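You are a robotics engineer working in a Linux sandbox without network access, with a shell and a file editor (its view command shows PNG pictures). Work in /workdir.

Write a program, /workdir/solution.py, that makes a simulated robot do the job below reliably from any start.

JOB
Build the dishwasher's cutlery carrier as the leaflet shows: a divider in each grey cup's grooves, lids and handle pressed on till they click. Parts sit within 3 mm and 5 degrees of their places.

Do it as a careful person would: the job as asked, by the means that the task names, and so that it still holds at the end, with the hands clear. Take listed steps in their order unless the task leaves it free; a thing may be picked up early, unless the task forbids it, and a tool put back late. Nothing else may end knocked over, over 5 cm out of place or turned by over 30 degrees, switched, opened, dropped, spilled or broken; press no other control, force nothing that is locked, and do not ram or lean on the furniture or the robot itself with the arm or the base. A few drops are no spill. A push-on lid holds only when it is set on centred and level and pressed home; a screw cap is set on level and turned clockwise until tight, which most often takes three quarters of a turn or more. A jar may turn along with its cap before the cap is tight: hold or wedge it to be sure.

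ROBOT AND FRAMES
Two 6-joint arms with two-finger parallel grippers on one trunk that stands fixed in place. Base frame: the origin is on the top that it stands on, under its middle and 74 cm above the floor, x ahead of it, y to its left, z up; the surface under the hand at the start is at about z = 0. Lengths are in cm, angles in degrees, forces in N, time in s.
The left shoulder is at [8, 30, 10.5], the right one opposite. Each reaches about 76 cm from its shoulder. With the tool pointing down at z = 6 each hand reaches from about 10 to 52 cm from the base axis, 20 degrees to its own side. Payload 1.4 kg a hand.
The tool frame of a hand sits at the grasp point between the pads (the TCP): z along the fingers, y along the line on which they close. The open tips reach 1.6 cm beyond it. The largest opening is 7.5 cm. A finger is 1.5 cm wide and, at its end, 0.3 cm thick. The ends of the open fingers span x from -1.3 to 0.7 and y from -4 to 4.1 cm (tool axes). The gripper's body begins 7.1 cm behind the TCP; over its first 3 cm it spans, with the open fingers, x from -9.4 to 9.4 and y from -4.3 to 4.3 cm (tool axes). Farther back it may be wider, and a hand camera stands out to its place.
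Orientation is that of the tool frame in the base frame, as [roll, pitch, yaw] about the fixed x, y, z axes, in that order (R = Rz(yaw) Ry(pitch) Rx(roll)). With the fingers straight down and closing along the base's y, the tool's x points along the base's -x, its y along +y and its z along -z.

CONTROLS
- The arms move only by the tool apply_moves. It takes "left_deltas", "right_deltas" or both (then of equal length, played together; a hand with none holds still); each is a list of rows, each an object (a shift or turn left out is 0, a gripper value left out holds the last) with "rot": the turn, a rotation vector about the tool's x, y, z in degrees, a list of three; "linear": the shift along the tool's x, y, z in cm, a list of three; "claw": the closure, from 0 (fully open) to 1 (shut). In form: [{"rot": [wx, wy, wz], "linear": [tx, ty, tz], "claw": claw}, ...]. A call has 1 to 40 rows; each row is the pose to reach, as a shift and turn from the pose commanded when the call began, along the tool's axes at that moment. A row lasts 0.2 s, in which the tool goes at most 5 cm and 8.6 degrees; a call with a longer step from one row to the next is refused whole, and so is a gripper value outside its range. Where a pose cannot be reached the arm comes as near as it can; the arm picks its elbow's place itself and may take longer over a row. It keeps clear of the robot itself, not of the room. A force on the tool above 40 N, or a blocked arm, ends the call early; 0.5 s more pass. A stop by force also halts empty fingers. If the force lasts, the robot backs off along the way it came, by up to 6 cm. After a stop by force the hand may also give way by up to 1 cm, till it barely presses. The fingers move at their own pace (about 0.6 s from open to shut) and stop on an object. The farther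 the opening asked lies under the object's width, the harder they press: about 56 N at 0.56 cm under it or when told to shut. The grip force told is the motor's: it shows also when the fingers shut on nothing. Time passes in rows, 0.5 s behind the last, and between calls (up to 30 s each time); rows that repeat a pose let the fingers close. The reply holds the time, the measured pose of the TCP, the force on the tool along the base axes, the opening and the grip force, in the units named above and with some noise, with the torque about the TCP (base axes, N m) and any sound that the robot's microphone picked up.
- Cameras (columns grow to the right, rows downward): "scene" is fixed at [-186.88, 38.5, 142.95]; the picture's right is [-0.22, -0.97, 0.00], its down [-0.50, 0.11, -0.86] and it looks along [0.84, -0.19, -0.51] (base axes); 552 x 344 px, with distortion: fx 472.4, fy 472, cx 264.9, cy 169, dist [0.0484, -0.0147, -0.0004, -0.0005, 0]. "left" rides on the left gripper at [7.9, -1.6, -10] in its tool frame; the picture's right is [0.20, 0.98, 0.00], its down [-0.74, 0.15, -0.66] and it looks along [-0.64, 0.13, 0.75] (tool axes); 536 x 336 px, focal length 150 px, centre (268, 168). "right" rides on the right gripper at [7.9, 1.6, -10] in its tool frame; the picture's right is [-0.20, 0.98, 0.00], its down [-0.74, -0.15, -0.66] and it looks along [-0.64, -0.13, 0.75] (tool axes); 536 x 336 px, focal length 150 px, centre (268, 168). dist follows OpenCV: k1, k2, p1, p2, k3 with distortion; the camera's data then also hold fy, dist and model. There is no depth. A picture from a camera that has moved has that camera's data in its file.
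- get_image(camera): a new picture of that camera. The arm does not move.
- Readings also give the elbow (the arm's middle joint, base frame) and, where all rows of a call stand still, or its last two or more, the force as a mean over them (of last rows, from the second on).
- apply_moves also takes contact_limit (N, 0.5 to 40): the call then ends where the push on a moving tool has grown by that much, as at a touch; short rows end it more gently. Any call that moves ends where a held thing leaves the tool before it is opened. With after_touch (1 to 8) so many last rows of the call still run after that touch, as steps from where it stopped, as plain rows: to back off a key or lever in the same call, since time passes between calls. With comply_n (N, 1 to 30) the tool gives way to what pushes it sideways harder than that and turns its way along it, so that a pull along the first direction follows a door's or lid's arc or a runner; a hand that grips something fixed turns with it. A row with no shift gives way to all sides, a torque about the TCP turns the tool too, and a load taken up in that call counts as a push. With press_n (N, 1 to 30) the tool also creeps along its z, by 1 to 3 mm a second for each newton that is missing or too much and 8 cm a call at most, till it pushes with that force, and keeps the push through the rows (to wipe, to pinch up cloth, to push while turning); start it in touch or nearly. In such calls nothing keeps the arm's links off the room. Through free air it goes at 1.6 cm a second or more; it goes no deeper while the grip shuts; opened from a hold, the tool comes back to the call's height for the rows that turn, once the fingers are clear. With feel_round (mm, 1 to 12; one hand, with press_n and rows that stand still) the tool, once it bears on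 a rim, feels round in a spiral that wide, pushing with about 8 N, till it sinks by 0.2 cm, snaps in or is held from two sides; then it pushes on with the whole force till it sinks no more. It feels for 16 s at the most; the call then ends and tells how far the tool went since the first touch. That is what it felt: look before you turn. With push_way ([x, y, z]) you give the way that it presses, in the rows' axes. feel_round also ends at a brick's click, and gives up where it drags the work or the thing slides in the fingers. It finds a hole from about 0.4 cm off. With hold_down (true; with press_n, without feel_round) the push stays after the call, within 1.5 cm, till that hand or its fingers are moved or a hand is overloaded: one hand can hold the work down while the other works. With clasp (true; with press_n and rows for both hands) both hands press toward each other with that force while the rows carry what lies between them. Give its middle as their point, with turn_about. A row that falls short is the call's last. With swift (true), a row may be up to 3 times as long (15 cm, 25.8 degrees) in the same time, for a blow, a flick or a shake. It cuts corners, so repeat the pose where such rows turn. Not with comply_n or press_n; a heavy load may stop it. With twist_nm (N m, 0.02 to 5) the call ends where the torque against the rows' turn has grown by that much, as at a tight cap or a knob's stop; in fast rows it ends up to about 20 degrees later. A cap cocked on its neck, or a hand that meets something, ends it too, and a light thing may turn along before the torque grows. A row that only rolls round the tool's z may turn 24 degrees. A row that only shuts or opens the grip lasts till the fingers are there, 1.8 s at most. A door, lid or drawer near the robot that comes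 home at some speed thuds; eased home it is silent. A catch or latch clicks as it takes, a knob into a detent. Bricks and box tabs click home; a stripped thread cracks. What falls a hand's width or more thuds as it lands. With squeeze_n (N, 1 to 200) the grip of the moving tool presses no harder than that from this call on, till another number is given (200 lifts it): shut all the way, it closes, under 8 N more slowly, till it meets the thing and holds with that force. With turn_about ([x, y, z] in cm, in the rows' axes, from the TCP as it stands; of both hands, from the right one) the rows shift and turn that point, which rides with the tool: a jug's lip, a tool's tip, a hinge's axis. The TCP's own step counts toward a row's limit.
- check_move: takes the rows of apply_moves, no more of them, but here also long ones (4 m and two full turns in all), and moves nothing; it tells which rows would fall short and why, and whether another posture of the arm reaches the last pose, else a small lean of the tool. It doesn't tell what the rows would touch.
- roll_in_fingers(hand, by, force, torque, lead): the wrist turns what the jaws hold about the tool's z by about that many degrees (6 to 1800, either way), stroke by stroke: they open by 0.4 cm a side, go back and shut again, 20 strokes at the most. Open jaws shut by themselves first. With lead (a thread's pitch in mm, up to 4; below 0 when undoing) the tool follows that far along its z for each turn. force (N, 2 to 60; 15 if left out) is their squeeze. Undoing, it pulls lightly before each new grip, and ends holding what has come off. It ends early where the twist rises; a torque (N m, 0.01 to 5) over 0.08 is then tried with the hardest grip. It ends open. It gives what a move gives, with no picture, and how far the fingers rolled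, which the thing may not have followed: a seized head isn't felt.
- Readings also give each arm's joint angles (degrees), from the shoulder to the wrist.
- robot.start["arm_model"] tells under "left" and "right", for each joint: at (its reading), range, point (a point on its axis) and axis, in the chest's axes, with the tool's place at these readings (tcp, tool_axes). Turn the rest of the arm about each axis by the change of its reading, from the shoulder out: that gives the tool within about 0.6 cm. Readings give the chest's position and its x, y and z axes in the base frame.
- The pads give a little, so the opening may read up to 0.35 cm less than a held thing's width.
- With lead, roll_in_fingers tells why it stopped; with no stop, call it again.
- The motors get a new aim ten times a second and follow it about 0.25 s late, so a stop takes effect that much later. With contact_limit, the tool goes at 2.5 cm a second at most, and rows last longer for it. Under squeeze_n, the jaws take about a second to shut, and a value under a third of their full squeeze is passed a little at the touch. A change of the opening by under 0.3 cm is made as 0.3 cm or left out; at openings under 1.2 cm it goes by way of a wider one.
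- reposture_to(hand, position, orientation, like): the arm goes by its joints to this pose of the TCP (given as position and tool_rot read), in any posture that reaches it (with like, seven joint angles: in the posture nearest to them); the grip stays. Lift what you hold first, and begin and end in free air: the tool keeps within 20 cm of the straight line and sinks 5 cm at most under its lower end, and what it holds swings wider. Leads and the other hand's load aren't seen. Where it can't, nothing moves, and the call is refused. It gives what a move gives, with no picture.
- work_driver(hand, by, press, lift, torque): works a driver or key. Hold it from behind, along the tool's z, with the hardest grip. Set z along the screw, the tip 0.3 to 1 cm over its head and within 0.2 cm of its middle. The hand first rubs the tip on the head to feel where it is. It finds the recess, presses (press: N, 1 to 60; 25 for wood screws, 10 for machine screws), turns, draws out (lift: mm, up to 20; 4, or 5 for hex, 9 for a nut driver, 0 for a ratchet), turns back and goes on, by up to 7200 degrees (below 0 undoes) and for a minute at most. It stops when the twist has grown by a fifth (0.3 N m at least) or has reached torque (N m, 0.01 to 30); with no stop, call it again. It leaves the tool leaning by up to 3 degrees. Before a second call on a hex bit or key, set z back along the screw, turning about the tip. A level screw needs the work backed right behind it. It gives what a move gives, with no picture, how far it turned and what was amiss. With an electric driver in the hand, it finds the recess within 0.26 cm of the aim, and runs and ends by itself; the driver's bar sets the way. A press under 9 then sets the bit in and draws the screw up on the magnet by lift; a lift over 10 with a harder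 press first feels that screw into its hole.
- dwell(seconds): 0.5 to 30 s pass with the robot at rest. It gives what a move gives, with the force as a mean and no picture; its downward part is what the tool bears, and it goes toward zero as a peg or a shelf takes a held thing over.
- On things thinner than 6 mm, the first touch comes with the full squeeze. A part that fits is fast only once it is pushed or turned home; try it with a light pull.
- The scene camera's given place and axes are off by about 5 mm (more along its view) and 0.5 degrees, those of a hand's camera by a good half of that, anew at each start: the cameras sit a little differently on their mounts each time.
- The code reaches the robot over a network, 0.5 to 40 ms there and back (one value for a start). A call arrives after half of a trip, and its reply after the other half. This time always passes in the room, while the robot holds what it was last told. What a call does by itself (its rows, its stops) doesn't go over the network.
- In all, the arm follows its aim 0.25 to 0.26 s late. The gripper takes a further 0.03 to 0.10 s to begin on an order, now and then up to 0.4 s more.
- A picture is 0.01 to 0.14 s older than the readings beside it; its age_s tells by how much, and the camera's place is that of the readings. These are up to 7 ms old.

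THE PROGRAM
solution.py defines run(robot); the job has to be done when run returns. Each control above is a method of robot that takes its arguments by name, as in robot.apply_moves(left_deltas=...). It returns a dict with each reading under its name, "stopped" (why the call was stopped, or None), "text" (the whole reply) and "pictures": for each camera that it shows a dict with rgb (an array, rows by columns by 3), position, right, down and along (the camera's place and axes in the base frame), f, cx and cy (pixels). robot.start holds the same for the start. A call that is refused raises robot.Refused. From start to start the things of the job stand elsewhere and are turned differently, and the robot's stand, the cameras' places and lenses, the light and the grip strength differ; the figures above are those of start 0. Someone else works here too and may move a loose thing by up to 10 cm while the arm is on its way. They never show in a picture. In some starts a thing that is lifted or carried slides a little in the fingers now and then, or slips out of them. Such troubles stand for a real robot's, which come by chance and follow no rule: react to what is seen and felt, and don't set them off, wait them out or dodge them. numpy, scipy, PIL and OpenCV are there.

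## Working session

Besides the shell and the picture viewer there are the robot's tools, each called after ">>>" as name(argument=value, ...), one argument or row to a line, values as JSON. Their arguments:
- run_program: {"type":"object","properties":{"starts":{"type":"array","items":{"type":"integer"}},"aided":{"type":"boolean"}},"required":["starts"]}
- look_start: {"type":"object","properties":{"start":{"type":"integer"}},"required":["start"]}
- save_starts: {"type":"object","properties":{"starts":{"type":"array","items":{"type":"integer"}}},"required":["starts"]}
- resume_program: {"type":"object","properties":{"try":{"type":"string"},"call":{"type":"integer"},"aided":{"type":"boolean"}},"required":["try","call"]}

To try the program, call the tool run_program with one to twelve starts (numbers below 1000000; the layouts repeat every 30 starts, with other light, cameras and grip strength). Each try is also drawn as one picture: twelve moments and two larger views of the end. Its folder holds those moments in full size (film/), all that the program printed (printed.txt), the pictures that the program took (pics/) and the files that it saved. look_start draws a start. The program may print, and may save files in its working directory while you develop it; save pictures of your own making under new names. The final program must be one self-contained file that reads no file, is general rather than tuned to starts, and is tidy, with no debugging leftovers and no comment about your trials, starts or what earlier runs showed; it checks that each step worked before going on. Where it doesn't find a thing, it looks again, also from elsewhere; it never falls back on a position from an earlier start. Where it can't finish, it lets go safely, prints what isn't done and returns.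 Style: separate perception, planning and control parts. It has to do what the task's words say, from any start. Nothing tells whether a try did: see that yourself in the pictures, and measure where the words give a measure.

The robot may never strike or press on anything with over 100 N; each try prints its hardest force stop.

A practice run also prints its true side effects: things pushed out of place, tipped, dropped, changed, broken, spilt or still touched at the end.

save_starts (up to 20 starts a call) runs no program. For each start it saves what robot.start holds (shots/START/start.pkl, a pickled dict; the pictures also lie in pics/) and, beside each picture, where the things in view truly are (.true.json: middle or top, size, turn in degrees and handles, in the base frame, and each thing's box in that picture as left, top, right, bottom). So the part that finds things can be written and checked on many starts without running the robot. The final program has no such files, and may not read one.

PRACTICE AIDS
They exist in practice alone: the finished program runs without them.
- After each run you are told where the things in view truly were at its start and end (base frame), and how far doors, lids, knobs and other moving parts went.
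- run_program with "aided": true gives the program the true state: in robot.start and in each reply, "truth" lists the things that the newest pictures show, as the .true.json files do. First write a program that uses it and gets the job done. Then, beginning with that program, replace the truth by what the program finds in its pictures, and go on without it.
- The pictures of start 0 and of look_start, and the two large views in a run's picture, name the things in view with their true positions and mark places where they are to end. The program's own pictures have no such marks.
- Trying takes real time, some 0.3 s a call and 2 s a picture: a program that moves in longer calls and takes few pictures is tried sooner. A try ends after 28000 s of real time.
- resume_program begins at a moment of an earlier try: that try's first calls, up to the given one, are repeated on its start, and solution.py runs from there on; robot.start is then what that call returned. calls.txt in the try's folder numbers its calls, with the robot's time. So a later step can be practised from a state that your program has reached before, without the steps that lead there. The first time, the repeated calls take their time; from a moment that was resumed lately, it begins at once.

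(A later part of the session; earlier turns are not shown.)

```bash
cd /workdir/runs; f(){ sed -n "/$2/,/$3/p" $1/trace.txt | sed 's/others.*//; s/head pan.*//' | cut -c1-200; }; f 012_start33 "#141\] width" "#154 " ; echo; f 012_start40 "#202\] width" "#241 "; echo; f 012_start33 "#455\]" "#520 " | grep -v "^   #"
```

```text
[256.6 #141] width 0.24
   #142 t=258.2 r rows=5 {} [13.25 12.03 12.66] F [-0.3 -1.7 -1.8] w 0.24 
  pic52 #143 t=258.2 r jump 0.09 0.23  green_cup0:0.68/350/0.79 e=[0.29 0.13 0.05] 0.4 tilt 0.2/0 
   #144 t=265.5 r rows=29 {} [ 19.22 -24.47  14.78] F [-0.1  0.5 -2. ] w 0.24 
  pic53 #145 t=265.5 r jump 0.15 0.49  green_cup0:0.65/336/0.79 e=[ 0.4   0.13 -0.06] 0.3 tilt 9.6/9 frame0:0.68/219/0.18 e=[0.32 0.13 0.03] -0.0 tilt 0.1/0 
   #146 t=267.5 r rows=5 {} [ 19.33 -23.61  13.48] F [ 0.7  0.2 -0.6] w 0.24 
  pic54 #147 t=267.5 r jump 0.03 0.26  green_cup0:0.66/337/0.79 e=[ 0.33  0.15 -0.09] 0.7 tilt 9.4/9 frame0:0.71/159/0.13 e=[0.32 0.13 0.03] -0.0 tilt 0.1/0 
   #148 t=268.8 r rows=2 {} [ 19.37 -23.6   13.51] F [ 0.8 -0.1 -0.5] w 0.24 
   #149 t=273.4 r rows=20 {} [ 19.88 -22.5   11.24] F [-0.2  0.2 -0.1] w 0.24 
  pic55 #150 t=273.4 r jump 0.05 0.09  green_cup0:0.67/360/0.64 e=[ 0.36  0.13 -0.1 ] 0.2 tilt 0.1/0 frame0:0.67/148/0.13 e=[0.31 0.13 0.03] -0.1 tilt 0.1/0 
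[273.4 #150] level 1.70 1.72 [ 0.02  0.02  1.72  0.07 -0.01  0.23]
   #151 t=275.3 r rows=5 {'contact_limit': 12} [ 19.84 -22.58  10.12] F [-0.7 -2.5  9.2] w 0.24 
  pic56 #152 t=275.3 r jump 0.07 0.11  green_cup0:0.63/350/0.63 e=[ 0.37  0.03 -0.01] 0.2 tilt 1.0/1 frame0:0.69/160/0.14 e=[0.31 0.03 0.03] -0.1 tilt 0.1/0 
[275.3 #152] level -0.20 0.69 [0.1  0.1  0.61 0.84 0.24 0.21]
[275.3 #152] attempt failed
   #153 t=277.8 r rows=8 {} [ 19.02 -24.41  14.63] F [-0.5  1.2 -1.3] w 0.24 
   #155 t=284.0 l rows=26 {} [ 42.87 -24.58  19.88] F [0.6 0.  0.5] w 2.64 
  pic58 #156 t=284.0 r jump 0.07 0.21  green_cup0:0.65/338/0.79 e=[ 0.42  0.06 -0.06] 0.2 tilt 9.5/9 frame0:0.73/213/0.18 e=[0.3  0.04 0.03] -0.0 tilt 0.1/0 
  pic59 #157 t=284.0 l jump 0.62 0.53  green_cup0:0.51/188/0.82 e=[ 0.36  0.09 -0.04] 0.2 tilt 9.5/9 frame0:0.63/143/0.20 e=[0.25 0.06 0.04] -0.1 tilt 0.1/0 
   #158 t=286.2 r rows=5 {} [ 19.29 -23.56  13.6 ] F [-0.4  0.3 -0.1] w 0.24 
  pic60 #159 t=286.2 r jump 0.04 0.15  green_cup0:0.65/341/0.79 e=[ 0.37  0.17 -0.04] -0.2 tilt 9.3/9 frame0:0.71/159/0.13 e=[0.25 0.07 0.04] -0.1 tilt 0.1/0 
  pic61 #160 t=286.2 l jump 0.09 0.19  green_cup0:0.58/202/0.78 e=[ 0.37  0.18 -0.04] -0.2 tilt 9.3/9 frame0:0.60/127/0.15 e=[0.26 0.08 0.04] -0.1 tilt 0.1/0 
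   #161 t=287.7 r rows=2 {} [ 19.31 -23.57  13.48] F [-0.7  0.4  0.4] w 0.24 
   #162 t=292.1 r rows=19 {} [ 19.89 -22.52  11.12] F [ 0.1 -0.2 -1.6] w 0.24 
  pic62 #163 t=292.1 r jump 0.07 0.24  green_cup0:0.67/357/0.62 e=[0.36 0.11 0.  ] 0.0 tilt 0.3/0 frame0:0.71/148/0.13 e=[0.25 0.07 0.04] -0.1 tilt 0.1/0 
  pic63 #164 t=292.1 l jump 0.02 0.05  green_cup0:0.57/220/0.76 e=[ 0.36  0.11 -0.  ] 0.0 tilt 0.3/0 frame0:0.69/65/0.12 e=[0.26 0.08 0.04] -0.2 tilt 0.1/0 
[292.1 #164] level 1.70 1.62 [-0.03 -0.    1.6   0.11  0.31  0.18]
   #165 t=294.3 r rows=5 {'contact_limit': 12} [ 19.87 -22.55  10.12] F [-1.4 -3.1  8.3] w 0.24 
  pic64 #166 t=294.3 r jump 0.07 0.12  green_cup0:0.65/353/0.63 e=[0.31 0.11 0.02] 0.1 tilt 0.8/1 frame0:0.69/154/0.14 e=[0.25 0.09 0.04] -0.1 tilt 0.1/0 
  pic65 #167 t=294.3 l jump 0.01 0.01  green_cup0:0.54/198/0.73 e=[0.31 0.11 0.01] 0.0 tilt 0.8/1 frame0:0.68/65/0.12 e=[0.26 0.09 0.05] -0.2 tilt 0.1/0 
[294.3 #167] level -0.20 0.67 [0.09 0.1  0.61 0.64 0.21 0.21]
[294.3 #167] attempt failed
   #168 t=297.1 r rows=8 {} [ 19.02 -24.46  14.53] F [ 0.7  0.4 -2.3] w 0.24 
  pic66 #169 t=297.1 r jump 0.05 0.05  green_cup0:0.64/341/0.79 e=[ 0.35  0.16 -0.03] 0.3 tilt 9.5/9 frame0:0.73/211/0.18 e=[0.25 0.12 0.05] -0.1 tilt 0.1/0 
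  pic67 #170 t=297.1 l jump 0.01 0.03  green_cup0:0.54/188/0.83 e=[ 0.34  0.16 -0.03] 0.3 tilt 9.5/9 frame0:0.63/144/0.20 e=[0.24 0.11 0.05] -0.1 tilt 0.1/0 
   #171 t=299.2 r rows=5 {} [ 19.26 -23.61  13.38] F [-0.5 -0.6 -0.7] w 0.24 
  pic68 #172 t=299.2 r jump 0.09 0.18  green_cup0:0.65/341/0.79 e=[ 0.3   0.16 -0.02] 0.2 tilt 9.8/10 frame0:0.69/160/0.13 e=[0.24 0.11 0.05] -0.1 tilt 0.1/0 
  pic69 #173 t=299.2 l jump 0.01 0.01  green_cup0:0.61/196/0.77 e=[ 0.3   0.17 -0.02] 0.2 tilt 9.8/10 frame0:0.61/121/0.14 e=[0.25 0.11 0.05] -0.2 tilt 0.1/0 
   #174 t=300.8 r rows=2 {} [ 19.28 -23.57  13.38] F [ 0.1  0.  -0.7] w 0.24 
   #175 t=305.1 r rows=19 {} [ 19.94 -22.41  11.28] F [ 0.  -0.9  0.1] w 0.24 
  pic70 #176 t=305.1 r jump 0.06 0.16  green_cup0:0.68/365/0.62 e=[0.31 0.18 0.01] -0.2 tilt 0.1/0 frame0:0.65/145/0.13 e=[0.23 0.11 0.05] -0.1 tilt 0.1/0 
  pic71 #177 t=305.1 l jump 0.00 0.02  green_cup0:0.57/217/0.77 e=[0.31 0.18 0.01] -0.2 tilt 0.1/0 frame0:0.68/66/0.12 e=[0.24 0.11 0.05] -0.2 tilt 0.1/0 
[305.1 #177] level 1.70 1.82 [-0.06  0.05  1.81 -0.1   0.15 -0.04]
   #178 t=307.3 r rows=5 {'contact_limit': 12} [ 19.86 -22.46  10.17] F [-0.5 -1.9  8.4] w 0.24 
  pic72 #179 t=307.3 r jump 0.06 0.09  green_cup0:0.66/355/0.62 e=[ 0.29  0.15 -0.02] 0.0 tilt 0.9/1 frame0:0.71/149/0.14 e=[0.24 0.12 0.05] -0.1 tilt 0.2/0 
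  pic73 #180 t=307.3 l jump 0.01 0.01  green_cup0:0.57/203/0.73 e=[ 0.29  0.16 -0.02] -0.0 tilt 0.9/1 frame0:0.67/65/0.12 e=[0.25 0.13 0.05] -0.1 tilt 0.2/0 
[307.3 #180] level -0.20 0.74 [0.08 0.1  0.67 0.75 0.19 0.14]
[307.3 #180] attempt failed
   #181 t=310.0 r rows=8 {} [ 19.05 -24.31  14.62] F [ 0.5  1.2 -1.8] w 0.24 
  pic74 #182 t=310.0 r jump 0.06 0.21  green_cup0:0.65/341/0.79 e=[ 0.33  0.11 -0.03] -0.2 tilt 9.4/9 frame0:0.72/209/0.18 e=[0.26 0.14 0.05] -0.0 tilt 0.1/0 
  pic75 #183 t=310.0 l jump 0.00 0.02  green_cup0:0.55/190/0.82 e=[ 0.3   0.13 -0.03] -0.1 tilt 9.4/9 frame0:0.64/144/0.20 e=[0.21 0.16 0.05] 0.0 tilt 0.1/0 
   #184 t=312.2 r rows=5 {} [ 19.41 -23.43  13.7 ] F [ 0.4 -1.5  0.4] w 0.24 
  pic76 #185 t=312.2 r jump 0.07 0.19  green_cup0:0.65/341/0.79 e=[0.34 0.15 0.  ] 0.8 tilt 9.6/10 frame0:0.77/160/0.12 e=[0.22 0.16 0.05] -0.0 tilt 0.1/0 
  pic77 #186 t=312.2 l jump 0.00 0.01  green_cup0:0.60/207/0.77 e=[ 0.34  0.15 -0.  ] 0.8 tilt 9.6/10 frame0:0.61/130/0.16 e=[0.23 0.16 0.05] -0.0 tilt 0.1/0 
   #187 t=313.7 r rows=2 {} [ 19.41 -23.44  13.61] F [ 0.7 -0.4 -0.1] w 0.24 
   #188 t=314.7 r rows=2 {} [ 19.37 -23.47  13.49] F [-0.7 -0.1 -0.3] w 0.24 
   #189 t=319.0 r rows=19 {} [ 19.93 -22.41  11.12] F [-0.3 -0.4 -0.7] w 0.24 
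  pic78 #190 t=319.0 r jump 0.09 0.32  green_cup0:0.68/364/0.62 e=[ 0.27  0.22 -0.08] 0.3 tilt 0.2/0 frame0:0.71/146/0.13 e=[0.23 0.16 0.05] -0.1 tilt 0.1/0 
  pic79 #191 t=319.0 l jump 0.03 0.04  green_cup0:0.61/205/0.76 e=[ 0.27  0.22 -0.09] 0.3 tilt 0.2/0 frame0:0.70/66/0.13 e=[0.23 0.16 0.05] -0.1 tilt 0.2/0 
[319.0 #191] level 1.70 1.61 [-0.04  0.01  1.6   0.06  0.12  0.37]
   #192 t=321.2 r rows=5 {'contact_limit': 12} [ 19.89 -22.49  10.15] F [-2.5 -1.3  9. ] w 0.24 
  pic80 #193 t=321.2 r jump 0.07 0.09  green_cup0:0.66/354/0.63 e=[ 0.29  0.08 -0.04] 0.1 tilt 0.9/1 frame0:0.71/152/0.14 e=[0.23 0.07 0.05] -0.1 tilt 0.2/0 
  pic81 #194 t=321.2 l jump 0.01 0.01  green_cup0:0.57/208/0.73 e=[ 0.29  0.09 -0.04] 0.0 tilt 0.9/1 frame0:0.66/66/0.12 e=[0.23 0.07 0.05] -0.1 tilt 0.2/0 
[321.2 #194] level -0.20 0.72 [0.09 0.1  0.65 0.77 0.16 0.12]
[321.2 #194] attempt failed
   #195 t=323.9 r rows=8 {} [ 19.04 -24.45  14.66] F [-1.2  0.1 -1.7] w 0.24 
  pic82 #196 t=323.9 r jump 0.07 0.15  green_cup0:0.65/341/0.79 e=[ 0.36  0.18 -0.09] -0.0 tilt 9.5/9 frame0:0.74/219/0.18 e=[0.28 0.04 0.05] -0.1 tilt 0.2/0 
  pic83 #197 t=323.9 l jump 0.00 0.01  green_cup0:0.52/188/0.83 e=[ 0.33  0.21 -0.09] -0.0 tilt 9.5/9 frame0:0.65/147/0.20 e=[0.25 0.09 0.06] -0.1 tilt 0.1/0 
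   #198 t=326.1 r rows=5 {} [ 19.3  -23.52  13.42] F [-1.2 -0.2 -1.3] w 0.24 
  pic84 #199 t=326.1 r jump 0.04 0.22  green_cup0:0.64/341/0.79 e=[ 0.27  0.16 -0.01] 0.7 tilt 9.5/9 frame0:0.69/159/0.13 e=[0.24 0.08 0.06] -0.1 tilt 0.1/0 
  pic85 #200 t=326.1 l jump 0.00 0.01  green_cup0:0.60/201/0.77 e=[ 0.27  0.17 -0.  ] 0.7 tilt 9.5/9 frame0:0.61/122/0.14 e=[0.24 0.09 0.06] -0.1 tilt 0.1/0 
   #201 t=327.6 r rows=2 {} [ 19.34 -23.51  13.47] F [ 0.3  0.1 -1.6] w 0.24 
   #202 t=332.2 r rows=20 {} [ 19.97 -22.33  11.22] F [-0.1 -0.9  1.8] w 0.24 
  pic86 #203 t=332.2 r jump 0.04 0.17  green_cup0:0.68/369/0.62 e=[0.33 0.16 0.  ] -0.1 tilt 0.2/0 frame0:0.73/135/0.13 e=[0.24 0.09 0.06] -0.1 tilt 0.2/0 
  pic87 #204 t=332.2 l jump 0.00 0.01  green_cup0:0.62/208/0.76 e=[0.33 0.17 0.  ] -0.1 tilt 0.2/0 frame0:0.70/65/0.12 e=[0.24 0.09 0.06] -0.1 tilt 0.2/0 
[332.2 #204] level 1.70 1.69 [-0.05  0.07  1.69  0.03  0.06  0.01]
   #205 t=334.4 r rows=5 {'contact_limit': 12} [ 19.87 -22.4   10.17] F [-0.8 -2.9  7.4] w 0.24 
  pic88 #206 t=334.4 r jump 0.07 0.08  green_cup0:0.66/359/0.63 e=[ 0.31  0.14 -0.05] -0.0 tilt 1.0/1 frame0:0.72/150/0.14 e=[0.24 0.1  0.06] -0.0 tilt 0.2/0 
  pic89 #207 t=334.4 l jump 0.01 0.01  green_cup0:0.58/206/0.73 e=[ 0.3   0.14 -0.05] -0.0 tilt 1.0/1 frame0:0.65/62/0.12 e=[0.34 0.2  0.07] -0.6 tilt 0.2/0 
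[334.4 #207] level -0.20 0.70 [0.16 0.1  0.63 0.78 0.31 0.54]
[334.4 #207] attempt failed
   #208 t=337.1 r rows=8 {} [ 19.04 -24.26  14.72] F [ 0.8  0.4 -1.5] w 0.24 
  pic90 #209 t=337.1 r jump 0.05 0.17  green_cup0:0.65/341/0.79 e=[ 0.34  0.22 -0.03] -0.3 tilt 9.8/10 frame0:0.73/215/0.18 e=[0.31 0.17 0.06] -0.1 tilt 0.2/0 
  pic91 #210 t=337.1 l jump 0.01 0.01  green_cup0:0.54/190/0.82 e=[ 0.33  0.24 -0.02] -0.3 tilt 9.8/10 frame0:0.63/146/0.21 e=[0.29 0.19 0.07] -0.1 tilt 0.2/0 
   #211 t=339.3 r rows=5 {} [ 19.45 -23.33  13.54] F [-0.4  0.5 -0.4] w 0.24 
  pic92 #212 t=339.3 r jump 0.06 0.21  green_cup0:0.65/341/0.79 e=[ 0.34  0.22 -0.07] -0.1 tilt 10.1/10 frame0:0.77/136/0.10 e=[0.29 0.19 0.07] -0.1 tilt 0.1/0 
  pic93 #213 t=339.3 l jump 0.00 0.01  green_cup0:0.59/199/0.77 e=[ 0.34  0.22 -0.07] -0.2 tilt 10.1/10 frame0:0.62/123/0.15 e=[0.29 0.2  0.08] -0.1 tilt 0.1/0 
   #214 t=340.9 r rows=2 {} [ 19.37 -23.39  13.5 ] F [-0.3 -0.3 -0.8] w 0.24 
   #215 t=345.4 r rows=20 {} [ 19.96 -22.31  11.23] F [-0.8  0.2 -0.4] w 0.24 
  pic94 #216 t=345.4 r jump 0.03 0.10  green_cup0:0.66/361/0.62 e=[ 0.34  0.24 -0.07] 0.0 tilt 0.4/0 frame0:0.71/144/0.13 e=[0.28 0.19 0.07] -0.1 tilt 0.2/0 
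  pic95 #217 t=345.4 l jump 0.01 0.02  green_cup0:0.60/201/0.77 e=[ 0.34  0.24 -0.07] 0.0 tilt 0.4/0 frame0:0.69/63/0.12 e=[0.29 0.19 0.07] -0.1 tilt 0.2/0 
[345.4 #217] level 1.70 1.73 [-0.06  0.03  1.7  -0.1   0.4   0.14]
   #218 t=347.6 r rows=5 {'contact_limit': 12} [ 19.9  -22.38  10.08] F [-1.1 -3.4  5.3] w 0.24 
  pic96 #219 t=347.6 r jump 0.04 0.06  green_cup0:0.66/356/0.62 e=[ 0.34  0.11 -0.03] 0.0 tilt 1.0/1 frame0:0.73/150/0.14 e=[0.29 0.1  0.07] -0.1 tilt 0.2/0 
  pic97 #220 t=347.6 l jump 0.00 0.00  green_cup0:0.55/191/0.73 e=[ 0.34  0.12 -0.03] 0.0 tilt 1.0/1 frame0:0.67/62/0.12 e=[0.29 0.1  0.07] -0.1 tilt 0.2/0 
[347.6 #220] level -0.20 0.61 [0.07 0.1  0.53 0.72 0.41 0.12]
[347.6 #220] attempt failed
   #221 t=350.4 r rows=8 {} [ 19.04 -24.32  14.61] F [ 0.1 -1.3 -0.7] w 0.24 
[350.4 #221] SETBACK the green cup does not go in
   #222 t=356.2 l rows=26 {} [24.35 38.56 26.07] F [-0.1 -0.1 -0.8] w 2.64 
[356.2 #222] green cup right cost 1.89 [-1  1]
   #223 t=357.2 r rows=2 {} [ 19.06 -24.33  14.57] F [ 0.2  1.  -0.5] w 0.24 
  pic98 #224 t=357.2 r jump 0.05 0.24  green_cup0:0.64/341/0.79 e=[ 0.39  0.14 -0.03] -0.2 tilt 9.4/9 frame0:0.71/210/0.18 e=[0.36 0.09 0.07] -0.1 tilt 0.2/0 
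   #225 t=359.1 r rows=5 {} [ 19.32 -23.42  13.48] F [-0.4  0.1  0. ] w 0.24 
  pic99 #226 t=359.1 r jump 0.02 0.18  green_cup0:0.64/341/0.79 e=[ 0.32  0.15 -0.02] -0.2 tilt 9.4/9 frame0:0.64/160/0.13 e=[0.34 0.1  0.07] -0.1 tilt 0.2/0 
   #227 t=360.4 r rows=2 {} [ 19.35 -23.36  13.45] F [-0.3 -0.4 -0.9] w 0.24 
   #228 t=364.9 r rows=20 {} [ 19.95 -22.27  11.22] F [ 0.3 -1.1 -0.1] w 0.24 
  pic100 #229 t=364.9 r jump 0.06 0.19  green_cup0:0.66/360/0.64 e=[ 0.33  0.12 -0.05] 0.7 tilt 0.2/0 frame0:0.69/142/0.13 e=[0.29 0.12 0.07] -0.1 tilt 0.2/0 
[364.9 #229] level 1.70 1.73 [ 0.01  0.02  1.73 -0.    0.07 -0.2 ]
   #230 t=366.9 r rows=5 {'contact_limit': 12} [ 19.89 -22.33  10.26] F [-0.9 -2.8  9.6] w 0.24 
  pic101 #231 t=366.9 r jump 0.03 0.09  green_cup0:0.66/354/0.63 e=[ 0.32  0.13 -0.04] -0.1 tilt 0.9/1 frame0:0.73/155/0.14 e=[0.28 0.11 0.07] -0.1 tilt 0.2/0 
[366.9 #231] level -0.20 0.80 [ 0.09  0.09  0.74  0.73  0.17 -0.  ]
[366.9 #231] attempt failed
   #232 t=369.3 r rows=8 {} [ 19.04 -24.4   14.6 ] F [0.2 1.2 0.6] w 0.24 
   #234 t=375.7 l rows=27 {} [ 45.16 -28.15   9.76] F [-2.2  2.6  0.7] w 2.64 
  pic103 #235 t=375.7 r jump 0.05 0.14  green_cup0:0.65/341/0.79 e=[ 0.35  0.16 -0.01] -0.2 tilt 9.6/9 frame0:0.72/213/0.18 e=[0.27 0.13 0.07] -0.2 tilt 0.2/0 
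  pic104 #236 t=375.7 l jump 0.21 0.34  green_cup0:0.63/324/0.30 e=[0.55 0.12 0.11] 0.0 tilt 9.3/9 frame0:0.65/157/0.26 e=[0.21 0.14 0.07] -0.0 tilt 0.2/0 
   #237 t=377.9 r rows=5 {} [ 19.09 -23.34  13.37] F [ 0.3 -1.7 -1.3] w 0.24 
  pic105 #238 t=377.9 r jump 0.04 0.29  green_cup0:0.63/336/0.78 e=[ 0.38  0.15 -0.06] 0.5 tilt 9.5/9 frame0:0.64/170/0.13 e=[0.29 0.14 0.07] -0.2 tilt 0.2/0 
  pic106 #239 t=377.9 l jump 0.02 0.04  green_cup0:0.61/305/0.32 e=[ 0.36  0.14 -0.08] 0.4 tilt 9.5/9 frame0:0.62/116/0.17 e=[0.28 0.13 0.07] -0.2 tilt 0.2/0 
   #240 t=379.4 r rows=2 {} [ 19.38 -23.4   13.51] F [ 0.2  0.2 -0.5] w 0.24 
   #241 t=384.0 r rows=20 {} [ 19.88 -22.21  11.31] F [ 1.5 -1.5  1. ] w 0.24 
  pic107 #242 t=384.0 r jump 0.08 0.20  green_cup0:0.66/365/0.62 e=[0.35 0.2  0.01] -0.2 tilt 0.4/0 frame0:0.71/148/0.13 e=[0.28 0.13 0.07] -0.3 tilt 0.2/0 
  pic108 #243 t=384.0 l jump 0.01 0.04  green_cup0:0.59/314/0.27 e=[ 0.33  0.21 -0.  ] -0.2 tilt 0.4/0 frame0:0.64/76/0.12 e=[0.26 0.13 0.07] -0.3 tilt 0.2/0 
[384.0 #243] level 1.70 1.80 [-0.05  0.    1.78  0.23  0.05  0.11]
   #244 t=386.2 r rows=5 {'contact_limit': 12} [ 19.88 -22.34  10.21] F [-0.4 -1.4  7.5] w 0.24 
  pic109 #245 t=386.2 r jump 0.06 0.16  green_cup0:0.65/357/0.63 e=[0.29 0.04 0.01] -0.2 tilt 1.0/1 frame0:0.73/158/0.14 e=[0.26 0.13 0.07] -0.3 tilt 0.2/0 
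  pic110 #246 t=386.2 l jump 0.00 0.03  green_cup0:0.46/257/0.27 e=[0.28 0.04 0.01] -0.2 tilt 1.0/1 frame0:0.58/77/0.12 e=[0.24 0.14 0.07] -0.3 tilt 0.1/0 
[386.2 #246] level -0.20 0.76 [0.11 0.12 0.69 0.8  0.14 0.07]
[386.2 #246] attempt failed
   #247 t=388.9 r rows=8 {} [ 19.05 -24.29  14.69] F [-0.1  0.8 -0.8] w 0.24 
  pic111 #248 t=388.9 r jump 0.05 0.10  green_cup0:0.64/339/0.79 e=[ 0.33  0.09 -0.07] 0.7 tilt 9.5/9 frame0:0.71/221/0.18 e=[0.26 0.16 0.06] -0.3 tilt 0.1/0 
  pic112 #249 t=388.9 l jump 0.01 0.03  green_cup0:0.60/329/0.30 e=[ 0.32  0.1  -0.06] 0.7 tilt 9.5/9 frame0:0.63/156/0.26 e=[0.24 0.17 0.07] -0.3 tilt 0.1/0 
   #250 t=391.0 r rows=5 {} [ 19.29 -23.29  13.65] F [ 0.  -0.6 -0.6] w 0.24 
  pic113 #251 t=391.0 r jump 0.04 0.24  green_cup0:0.64/341/0.79 e=[ 0.34  0.2  -0.08] 0.6 tilt 9.7/10 frame0:0.74/163/0.13 e=[0.25 0.18 0.07] -0.3 tilt 0.1/0 
  pic114 #252 t=391.0 l jump 0.01 0.02  green_cup0:0.59/328/0.31 e=[ 0.33  0.2  -0.08] 0.6 tilt 9.7/10 frame0:0.61/120/0.19 e=[0.25 0.18 0.06] -0.3 tilt 0.1/0 
   #253 t=392.5 r rows=2 {} [ 19.35 -23.32  13.49] F [ 0.3 -0.4 -0.3] w 0.24 
   #254 t=396.9 r rows=19 {} [ 19.89 -22.14  11.26] F [ 0.6 -0.9 -0.1] w 0.24 
< truncated lines 139-524 >
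.../15 grey_cup2:0.27/411/0.71 BAD e=[ 0.15 -0.34 -2.39] -0.5 tilt 0.4/1 
  pic276 #572 t=776.4 l jump 0.02 0.05  divider1:0.57/260/1.00 e=[ 0.22 -0.07 -0.02] 1.2 tilt 15.5/15 grey_cup2:0.27/366/0.52 BAD e=[ 0.14 -0.34 -2.39] -0.6 tilt 0.4/1 
   #573 t=778.0 r rows=2 {} [ 21.64 -13.63  20.65] F [-0.5 -0.4  6.1] w 0.24 
   #574 t=778.9 r rows=2 {} [ 21.72 -13.61  20.54] F [-2.   1.6  6.8] w 0.24 
   #575 t=779.9 r rows=2 {} [ 21.76 -13.52  20.49] F [-0.7  0.   8.4] w 0.24 
   #576 t=784.6 r rows=21 {} [ 21.9  -12.11  20.62] F [-2.4 -3.7 20.2] w 0.24 
  pic277 #577 t=784.6 r jump 0.14 0.31  divider1:0.53/78/0.63 e=[ 0.33 -0.26 -0.27] 0.1 tilt 6.9/11 grey_cup2:0.24/365/0.73 BAD e=[ 0.05 -0.75 -2.6 ] -0.5 tilt 0.4/4 
  pic278 #578 t=784.6 l jump 0.00 0.01  divider1:0.58/263/1.00 e=[ 0.33 -0.16 -0.11] 0.1 tilt 10.6/11 grey_cup2:0.20/366/0.52 BAD e=[ 0.03 -0.74 -2.6 ] -0.6 tilt 0.4/4 
[784.6 #578] level 8.85 12.17 [  2.58  -0.5   11.71  -1.85 -10.33   0.61]
[784.6 #578] attempt failed
   #579 t=787.7 r rows=9 {} [ 21.79 -14.3   20.73] F [1.2 0.1 5.9] w 0.24 
  pic279 #580 t=787.7 r jump 0.07 0.16  divider1:0.61/78/0.63 e=[ 0.23 -0.24  0.13] 1.1 tilt 13.8/13 grey_cup2:0.32/379/0.70 BAD e=[ 0.27  0.06 -2.19] 0.5 tilt 0.4/5 
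  pic280 #581 t=787.7 l jump 0.01 0.02  divider1:0.60/248/1.00 e=[ 0.24 -0.1  -0.07] 1.0 tilt 13.8/13 grey_cup2:0.25/371/0.54 BAD e=[ 0.24  0.07 -2.19] 0.5 tilt 0.4/5 
   #582 t=789.7 r rows=4 {} [ 21.64 -13.29  20.56] F [-0.7 -0.5  8.2] w 0.24 
   #583 t=791.1 r rows=4 {} [ 21.77 -13.15  20.5 ] F [ 1.  -1.3  7.5] w 0.24 
  pic281 #584 t=791.1 r jump 0.05 0.08  divider1:0.59/78/0.65 e=[ 0.24 -0.13 -0.14] 0.6 tilt 15.7/16 grey_cup2:0.26/407/0.71 BAD e=[ 0.05 -0.73 -2.59] 0.5 tilt 0.4/4 
  pic282 #585 t=791.1 l jump 0.01 0.01  divider1:0.59/263/1.00 e=[ 0.23 -0.13 -0.1 ] 0.5 tilt 15.9/16 grey_cup2:0.20/368/0.52 BAD e=[ 0.04 -0.73 -2.59] -0.6 tilt 0.4/4 
   #586 t=793.3 r rows=5 {} [ 21.8  -13.19  20.47] F [-1.5 -0.9  9.9] w 0.24 
   #587 t=794.8 r rows=5 {} [ 21.71 -13.15  20.44] F [-0.1 -1.8 10. ] w 0.24 
   #588 t=796.4 r rows=5 {} [ 21.81 -13.27  20.4 ] F [ 1.  -0.8  9. ] w 0.24 
   #589 t=801.3 r rows=22 {} [ 21.72 -12.19  20.49] F [-2.9 -3.3 21.5] w 0.24 
  pic283 #590 t=801.3 r jump 0.25 0.51  divider1:0.64/76/0.65 e=[ 0.29  0.15 -0.37] 1.2 tilt 9.8/10 grey_cup2:0.28/307/0.75 BAD e=[-0.   -0.68 -2.62] -0.4 tilt 0.4/5 
  pic284 #591 t=801.3 l jump 0.01 0.01  divider1:0.56/257/1.00 e=[ 0.23 -0.   -0.09] 1.0 tilt 10.0/10 grey_cup2:0.24/364/0.53 BAD e=[-0.02 -0.73 -2.62] -0.5 tilt 0.4/5 
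[801.3 #591] level 8.85 12.17 [ 2.46 -0.58 11.75 -3.37 -9.41  0.25]
[801.3 #591] attempt failed
   #592 t=804.1 r rows=8 {} [ 21.77 -13.91  20.64] F [0.2 0.5 7.8] w 0.24 
  pic285 #593 t=804.1 r jump 0.14 0.32  divider1:0.63/79/0.62 e=[ 0.17 -0.23  0.24] 0.3 tilt 14.6/15 grey_cup2:0.30/364/0.70 BAD e=[ 0.06 -0.27 -2.4 ] -0.5 tilt 0.4/0 
  pic286 #594 t=804.1 l jump 0.00 0.02  divider1:0.60/250/1.00 e=[ 0.2  -0.06 -0.05] 0.1 tilt 15.1/15 grey_cup2:0.23/367/0.53 BAD e=[ 0.04 -0.31 -2.41] -0.6 tilt 0.4/0 
   #595 t=806.4 r rows=5 {} [ 22.1  -13.58  20.31] F [-2.  -0.8  9.8] w 0.24 
   #596 t=807.8 r rows=4 {} [ 22.21 -13.58  20.22] F [-1.4  0.4 10.4] w 0.24 
  pic287 #597 t=807.8 r jump 0.08 0.20  divider1:0.57/83/0.63 e=[ 0.23 -0.06 -0.32] 0.4 tilt 15.3/17 grey_cup2:0.19/366/0.71 BAD e=[-0.06 -0.72 -2.61] -0.6 tilt 0.4/4 
  pic288 #598 t=807.8 l jump 0.00 0.01  divider1:0.62/262/1.00 e=[ 0.22 -0.06 -0.14] 0.4 tilt 17.5/17 grey_cup2:0.19/364/0.53 BAD e=[-0.07 -0.71 -2.61] -0.7 tilt 0.4/4 
   #599 t=810.0 r rows=5 {} [ 22.14 -13.38  20.34] F [-1.3 -2.2 11.4] w 0.24 
   #600 t=811.3 r rows=4 {} [ 22.18 -13.45  20.34] F [-1.6 -1.6 11.1] w 0.24 
   #601 t=812.7 r rows=4 {} [ 22.15 -13.42  20.3 ] F [-1.5 -2.3 11.7] w 0.24 
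   #602 t=817.2 r rows=20 {} [ 22.01 -13.2   20.2 ] F [-2.  -6.3 22.6] w 0.24 
  pic289 #603 t=817.2 r jump 0.16 0.46  divider1:0.41/87/0.63 BAD e=[ 0.14 -0.71 -0.4 ] 0.2 tilt 4.6/15 grey_cup2:0.24/266/0.74 BAD e=[-0.07 -0.82 -2.61] -0.6 tilt 0.4/5 
  pic290 #604 t=817.2 l jump 0.03 0.04  divider1:0.59/246/1.00 e=[ 0.22  0.09 -0.11] 0.7 tilt 18.4/20 grey_cup2:0.24/374/0.54 BAD e=[-0.08 -0.81 -2.61] -0.7 tilt 0.4/5 
[817.2 #604] level 8.85 12.18 [  2.24  -0.9   11.38  -2.59 -18.13   0.13]
[817.2 #604] attempt failed
[817.2 #604] SETBACK out of the right arm's reach
   #605 t=822.5 l rows=19 {} [24.4  38.16 25.41] F [ 0.4 -0.2 -1.3] w 2.64 
[822.5 #605] divider right cost 1.52 [-1  1]
   #606 t=826.9 r rows=18 {} [ 36.46 -34.8   12.97] F [-0.2  0.   0.1] w 0.24 
  pic291 #607 t=826.9 r jump 0.21 0.63  divider1:0.51/76/0.65 e=[-1.35  0.2   0.41] 0.7 tilt 12.5/31 divider_stand0:0.70/130/0.67 e=[ 0.28  0.17 -0.14] 0.0 tilt 1.0/0 
   #608 t=828.6 r rows=5 {} [ 37.24 -35.14  11.08] F [-0.5  0.5  1.7] w 0.24 
  pic292 #609 t=828.6 r jump 0.03 0.13  divider1:0.64/57/0.57 e=[-0.15  0.1  -0.57] 0.3 tilt 19.7/31 divider_stand0:0.71/128/0.69 e=[ 0.28  0.16 -0.13] -0.0 tilt 1.0/0 
   #610 t=830.3 r rows=5 {} [ 36.57 -34.92  12.2 ] F [-0.6 -0.3 -0.6] w 0.24 
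   #611 t=831.3 r rows=2 {} [ 36.43 -35.08  12.09] F [ 1.1 -0.3  0.4] w 0.24 
   #612 t=832.2 r rows=2 {} [ 36.48 -34.95  12.24] F [-1.3 -0.2 -0.4] w 0.24 
   #613 t=836.6 r rows=19 {} [ 37.73 -35.01  11.19] F [-0.9 -0.1  0. ] w 0.24 
Traceback (most recent call last):
  File "/workdir/dev/harness.py", line 98, in guarded
    try: f(tap)
         ~^^^^^
  File "/workdir/dev/prog.py", line 1828, in run
    builder.work()
    ~~~~~~~~~~~~^^
  File "/workdir/dev/prog.py", line 1799, in work
    if not self.advance():
           ~~~~~~~~~~~~^^
  File "/workdir/dev/harness.py", line 74, in advance
    return adv0(b)
  File "/workdir/dev/prog.py", line 1787, in advance
    self.carry_out(step)
    ~~~~~~~~~~~~~~^^^^^^
  File "/workdir/dev/prog.py", line 1724, in carry_out
    self.insert(arm, part, place.entry)
    ~~~~~~~~~~~^^^^^^^^^^^^^^^^^^^^^^^^
  File "/workdir/dev/prog.py", line 1708, in insert
    if self.enter(arm, cameras, part, entry) and (
       ~~~~~~~~~~^^^^^^^^^^^^^^^^^^^^^^^^^^^
  File "/workdir/dev/prog.py", line 1682, in enter
    for count, level in enumerate(entry.levels()):
                                  ~~~~~~~~~~~~^^
  File "/workdir/dev/prog.py", line 1229, in levels
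    return [depth - self.dip - 0.3] + [depth - 1.9] * (depth > 3) + [-0.2] * (depth > 1)
                                      ~~~~~~~~~~~~~~^~~~~~~~~~~~~
TypeError: can't multiply sequence by non-int of type 'numpy.bool'


[348.9 #202] width 0.21
   #203 t=350.6 r rows=6 {} [ 25.85 -53.69  12.54] F [ 0.5 -0.9 -1.1] w 0.21 
  pic81 #204 t=350.6 r jump 0.03 0.09  divider0:0.69/80/0.64 e=[-0.33  0.07 -0.1 ] 0.0 tilt 1.0/1 
   #205 t=355.4 r rows=19 {} [ 22.19 -15.13  20.97] F [ 0.5  0.5 -0.2] w 0.21 
  pic82 #206 t=355.4 r jump 0.05 0.29  divider0:0.69/79/0.64 e=[-0.38  0.05 -0.17] 0.7 tilt 11.7/12 grey_cup0:0.80/323/0.70 e=[-0.42  0.09 -0.01] -0.2 tilt 0.1/0 
   #207 t=356.9 r rows=4 {} [ 22.01 -14.53  19.87] F [ 1.2  0.6 -0.4] w 0.21 
  pic83 #208 t=356.9 r jump 0.02 0.08  divider0:0.67/79/0.64 e=[-0.36  0.04 -0.17] -0.1 tilt 12.2/12 grey_cup0:0.79/325/0.70 e=[-0.42  0.09 -0.01] -0.2 tilt 0.1/0 
   #209 t=358.1 r rows=2 {} [ 22.26 -14.62  19.81] F [-1.3  0.5 -0.8] w 0.21 
   #210 t=359.0 r rows=2 {} [ 22.01 -14.52  19.87] F [ 0.  -0.1 -0.2] w 0.21 
   #211 t=359.9 r rows=2 {} [ 22.17 -14.61  19.78] F [ 0.2 -0.1  0.4] w 0.21 
   #212 t=364.1 r rows=18 {} [ 22.05 -13.25  18.39] F [ 0.7 -0.5  0.4] w 0.21 
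  pic84 #213 t=364.1 r jump 0.03 0.06  divider0:0.66/75/0.60 e=[-0.38 -0.01 -0.13] 0.6 tilt 0.2/0 grey_cup0:0.78/268/0.73 e=[-0.42  0.09 -0.02] -0.2 tilt 0.0/0 
[364.1 #213] level 8.85 8.95 [-0.03  0.17  8.94 -0.02  0.21 -0.15]
   #214 t=366.0 r rows=6 {'contact_limit': 12} [ 22.03 -13.35  18.03] F [-0.2  0.6  7. ] w 0.21 
  pic85 #215 t=366.0 r jump 0.04 0.07  divider0:0.64/71/0.57 e=[-0.41  0.01 -0.18] 0.7 tilt 0.5/1 grey_cup0:0.78/267/0.70 e=[-0.41  0.09 -0.02] -0.2 tilt 0.1/0 
[366.0 #215] level 7.80 8.60 [-0.06  0.17  8.59 -0.38 -0.27 -0.11]
[366.0 #215] attempt failed
   #216 t=368.1 r rows=7 {} [ 22.26 -15.16  21.01] F [ 0.1 -0.2 -0.4] w 0.21 
   #218 t=372.9 l rows=19 {} [ 30.32 -11.87  21.88] F [ 1.9 -1.4  1.1] w 7.49 
  pic87 #219 t=372.9 r jump 0.06 0.15  divider0:0.68/79/0.65 e=[-0.4  -0.05 -0.16] 0.8 tilt 11.7/12 grey_cup0:0.78/320/0.70 e=[-0.41 -0.05 -0.02] -0.3 tilt 0.1/0 
  pic88 #220 t=372.9 l jump 0.39 0.51  divider0:0.64/191/1.00 e=[-0.41 -0.25  0.04] 0.7 tilt 11.5/12 grey_cup0:0.51/365/0.36 e=[-0.54  0.37 -0.01] -0.6 tilt 0.0/0 
   #221 t=374.9 r rows=5 {} [ 22.05 -13.92  19.82] F [-0.7 -0.1  0.9] w 0.21 
  pic89 #222 t=374.9 r jump 0.03 0.10  divider0:0.67/79/0.64 e=[-0.41 -0.22  0.01] 0.5 tilt 11.9/12 grey_cup0:0.76/333/0.70 e=[-0.42 -0.02 -0.01] -0.0 tilt 0.0/0 
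  pic90 #223 t=374.9 l jump 0.04 0.08  divider0:0.61/202/0.66 e=[-0.36 -0.23  0.07] 0.5 tilt 11.9/12 grey_cup0:0.70/338/0.36 e=[-0.53  0.32  0.  ] -0.5 tilt 0.1/0 
   #224 t=376.3 r rows=2 {} [ 22.06 -13.91  19.83] F [-0.5  0.4  0.4] w 0.21 
   #225 t=377.2 r rows=2 {} [ 22.13 -14.09  19.65] F [ 0.4 -0.3  0.2] w 0.21 
   #226 t=378.2 r rows=2 {} [ 21.99 -13.87  19.62] F [ 1.  -1.5  1. ] w 0.21 
   #227 t=382.6 r rows=19 {} [ 22.06 -12.79  18.9 ] F [ 0.3 -2.   6.1] w 0.21 
  pic91 #228 t=382.6 r jump 0.10 0.41  divider0:0.66/77/0.63 e=[-0.57 -0.13  0.07] 0.2 tilt 1.4/2 grey_cup0:0.67/269/0.72 e=[-0.55 -0.27 -0.2 ] -0.3 tilt 0.1/4 
  pic92 #229 t=382.6 l jump 0.02 0.01  divider0:0.65/267/0.66 e=[-0.51  0.47  0.11] -0.1 tilt 3.4/2 grey_cup0:0.32/304/0.34 BAD e=[-0.54 -0.27 -0.19] -0.4 tilt 0.1/4 
[382.6 #229] level 8.85 9.80 [ 1.3   0.11  9.66 -0.34 -3.27 -0.7 ]
[382.6 #229] attempt failed
   #230 t=385.0 r rows=7 {} [ 22.14 -15.49  20.69] F [0.5 1.1 1.2] w 0.21 
  pic93 #231 t=385.0 r jump 0.03 0.12  divider0:0.70/77/0.60 e=[-0.37 -0.19  0.03] -0.1 tilt 9.7/11 grey_cup0:0.79/315/0.70 e=[-0.39 -0.09  0.01] -0.4 tilt 0.1/0 
  pic94 #232 t=385.0 l jump 0.03 0.06  divider0:0.69/141/0.62 e=[-0.35 -0.21  0.36] 0.1 tilt 10.5/11 grey_cup0:0.70/383/0.37 e=[-0.49  0.3   0.02] -0.4 tilt 0.1/0 
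   #233 t=387.0 r rows=5 {} [ 21.87 -13.9   19.47] F [ 0.9 -0.1  1.3] w 0.21 
  pic95 #234 t=387.0 r jump 0.03 0.05  divider0:0.66/75/0.62 e=[-0.51 -0.22  0.35] 0.9 tilt 12.5/12 grey_cup0:0.78/343/0.70 e=[-0.42 -0.01  0.02] -0.1 tilt 0.1/0 
  pic96 #235 t=387.0 l jump 0.03 0.01  divider0:0.62/149/0.60 e=[-0.46 -0.2   0.37] 0.9 tilt 12.4/12 grey_cup0:0.68/375/0.37 e=[-0.52  0.29  0.03] -0.3 tilt 0.1/0 
   #236 t=388.3 r rows=2 {} [ 21.78 -13.98  19.22] F [ 0.1 -0.6  0.1] w 0.21 
   #237 t=389.3 r rows=2 {} [ 21.88 -13.96  19.4 ] F [-1.9 -0.8 -1.5] w 0.21 
   #238 t=393.6 r rows=19 {} [ 21.84 -12.78  18.85] F [ 0.  -2.3 10.2] w 0.21 
  pic97 #239 t=393.6 r jump 0.11 0.38  divider0:0.64/75/0.62 e=[-0.56 -0.14  0.38] 0.0 tilt 1.9/2 grey_cup0:0.67/268/0.71 e=[-0.55 -0.3  -0.19] -0.4 tilt 0.1/4 
  pic98 #240 t=393.6 l jump 0.03 0.01  divider0:0.65/129/0.59 e=[-0.63 -0.62  0.71] -0.2 tilt 2.8/2 grey_cup0:0.38/376/0.39 BAD e=[-0.47  0.1  -0.17] -0.5 tilt 0.1/4 
[393.6 #240] level 8.85 10.35 [-0.15  0.35 10.24 -0.88 -2.54 -0.72]
[393.6 #240] attempt failed
   #241 t=395.9 r rows=6 {} [ 22.15 -14.04  20.21] F [-0.4  0.2 -1.2] w 0.21 

[625.9 #455] divider right cost 2.06 [-1  1]
  pic226 #457 t=628.0 r jump 0.33 0.43  divider0:0.60/87/0.75 e=[ 0.06  0.15 -0.22] 0.5 tilt 0.6/0 
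  pic227 #459 t=629.5 r jump 0.08 0.25  divider0:0.60/93/0.75 e=[ 0.06  0.3  -0.21] -0.5 tilt 0.5/0 
[633.2 #461] width 0.24
  pic228 #463 t=635.0 r jump 0.07 0.18  divider0:0.71/91/0.65 e=[ 0.15  0.06 -0.18] 0.7 tilt 0.5/1 
  pic229 #465 t=639.0 r jump 0.17 0.52  divider0:0.66/90/0.65 e=[ 0.32  0.03 -0.11] 0.1 tilt 12.0/12 grey_cup0:0.72/321/0.70 e=[ 0.36  0.2  -0.02] 0.5 tilt 0.1/0 
  pic230 #467 t=640.8 r jump 0.04 0.09  divider0:0.66/91/0.65 e=[ 0.31  0.06 -0.06] 0.6 tilt 12.0/12 grey_cup0:0.71/329/0.70 e=[ 0.36  0.2  -0.01] 0.5 tilt 0.1/0 
  pic231 #472 t=648.0 r jump 0.03 0.02  divider0:0.65/85/0.60 e=[ 0.23 -0.04 -0.06] 0.8 tilt 0.3/0 grey_cup0:0.69/246/0.73 e=[ 0.36  0.1  -0.01] 0.5 tilt 0.1/0 
[648.0 #472] level 8.85 8.80 [-0.05  0.26  8.8   0.25 -0.08  0.27]
  pic232 #474 t=650.0 r jump 0.08 0.14  divider0:0.62/78/0.52 e=[ 0.29 -0.06 -0.11] 0.5 tilt 0.3/0 grey_cup0:0.69/269/0.71 e=[ 0.36  0.1  -0.  ] 0.5 tilt 0.1/0 
[650.0 #474] level 7.80 7.75 [-0.07  0.09  7.75  0.19  0.05 -0.02]
  pic233 #476 t=654.3 r jump 0.10 0.21  divider0:0.00/0/0.00 BAD e=[ 0.24 -0.05 -0.07] 0.5 tilt 0.4/0 grey_cup0:0.79/271/0.54 e=[0.37 0.25 0.02] 0.3 tilt 0.1/0 
[654.3 #476] level -0.20 -0.02 [-0.23  0.02 -0.03  0.1   0.33  0.15]
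  pic234 #479 t=657.4 r jump 0.11 0.27  divider0:0.72/31/0.33 e=[ 0.35  0.1  -0.02] 0.5 tilt 0.0/0 
[657.4 #479] divider right cost 2.32 [-1  1]
  pic235 #481 t=662.1 r jump 0.37 0.75  divider2:0.67/89/0.75 e=[ 0.33  0.21 -0.22] 1.2 tilt 0.8/0 
  pic236 #483 t=663.6 r jump 0.09 0.10  divider2:0.68/87/0.75 e=[ 0.31  0.2  -0.22] 1.3 tilt 0.8/0 
[667.0 #485] width 0.24
  pic237 #487 t=668.7 r jump 0.39 0.41  divider2:0.69/88/0.65 e=[ 0.13 -0.05 -0.16] 0.5 tilt 0.7/1 
  pic238 #489 t=673.3 r jump 0.15 0.45  divider2:0.61/81/0.65 e=[ 0.23  0.2  -0.19] 0.1 tilt 12.7/13 grey_cup1:0.73/369/0.70 e=[0.3  0.23 0.02] -0.7 tilt 0.2/0 
  pic239 #491 t=675.1 r jump 0.02 0.05  divider2:0.61/80/0.65 e=[ 0.21  0.18 -0.19] 0.2 tilt 12.0/12 grey_cup1:0.76/369/0.70 e=[0.3  0.23 0.02] -0.7 tilt 0.1/0 
  pic240 #494 t=680.4 r jump 0.05 0.15  divider2:0.61/72/0.60 e=[ 0.23  0.09 -0.22] 0.3 tilt 0.1/0 grey_cup1:0.70/318/0.70 e=[0.29 0.23 0.01] 0.3 tilt 0.1/0 
[680.4 #494] level 8.85 8.82 [-0.05  0.07  8.82 -0.09  0.08  0.05]
  pic241 #496 t=682.3 r jump 0.03 0.13  divider2:0.60/64/0.52 e=[ 0.23  0.06 -0.11] 0.4 tilt 0.2/0 grey_cup1:0.69/336/0.69 e=[0.3  0.23 0.01] 0.3 tilt 0.1/0 
[682.3 #496] level 7.80 7.74 [-0.09  0.07  7.72 -0.06  0.25  0.13]
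  pic242 #498 t=686.5 r jump 0.05 0.16  divider2:0.00/0/0.00 BAD e=[ 0.25  0.02 -0.2 ] 0.3 tilt 0.5/0 grey_cup1:0.73/183/0.51 e=[0.28 0.2  0.  ] 0.2 tilt 0.1/0 
[686.5 #498] level -0.20 -0.13 [-0.11  0.03 -0.15 -0.06  0.47  0.1 ]
  pic243 #501 t=689.6 r jump 0.06 0.13  divider2:0.79/25/0.28 BAD e=[ 0.28  0.09 -0.05] 0.2 tilt 0.1/0 
[689.6 #501] haul grey cup right 1.64 [22.65 -0.68]
  pic244 #503 t=694.1 r jump 0.10 0.21  grey_cup0:0.65/221/0.70 e=[0.33 0.14 0.02] 0.3 tilt 0.0/0 
  pic245 #505 t=695.9 r jump 0.05 0.08  grey_cup0:0.63/225/0.68 e=[0.33 0.14 0.02] 0.3 tilt 0.0/0 
[699.2 #507] width 0.24
  pic246 #511 t=704.8 r jump 0.05 0.11  grey_cup0:0.68/232/0.75 e=[ 0.23 -0.02 -0.01] -0.3 tilt 0.4/0 frame0:0.68/48/0.11 e=[ 0.23 -0.02 -0.  ] -0.4 tilt 0.0/0 
[704.8 #511] divider right cost 2.98 [-1  1]
  pic247 #513 t=709.3 r jump 0.25 0.51  divider1:0.76/95/0.75 e=[-0.27  0.1  -0.19] 0.5 tilt 1.4/0 
  pic248 #515 t=710.8 r jump 0.07 0.11  divider1:0.72/96/0.75 e=[-0.16  0.17 -0.17] 0.9 tilt 1.2/0 
[715.2 #518] width 0.24
  pic249 #520 t=716.9 r jump 0.12 0.17  divider1:0.71/88/0.65 e=[ 0.04  0.15 -0.2 ] 0.2 tilt 1.0/1 
```

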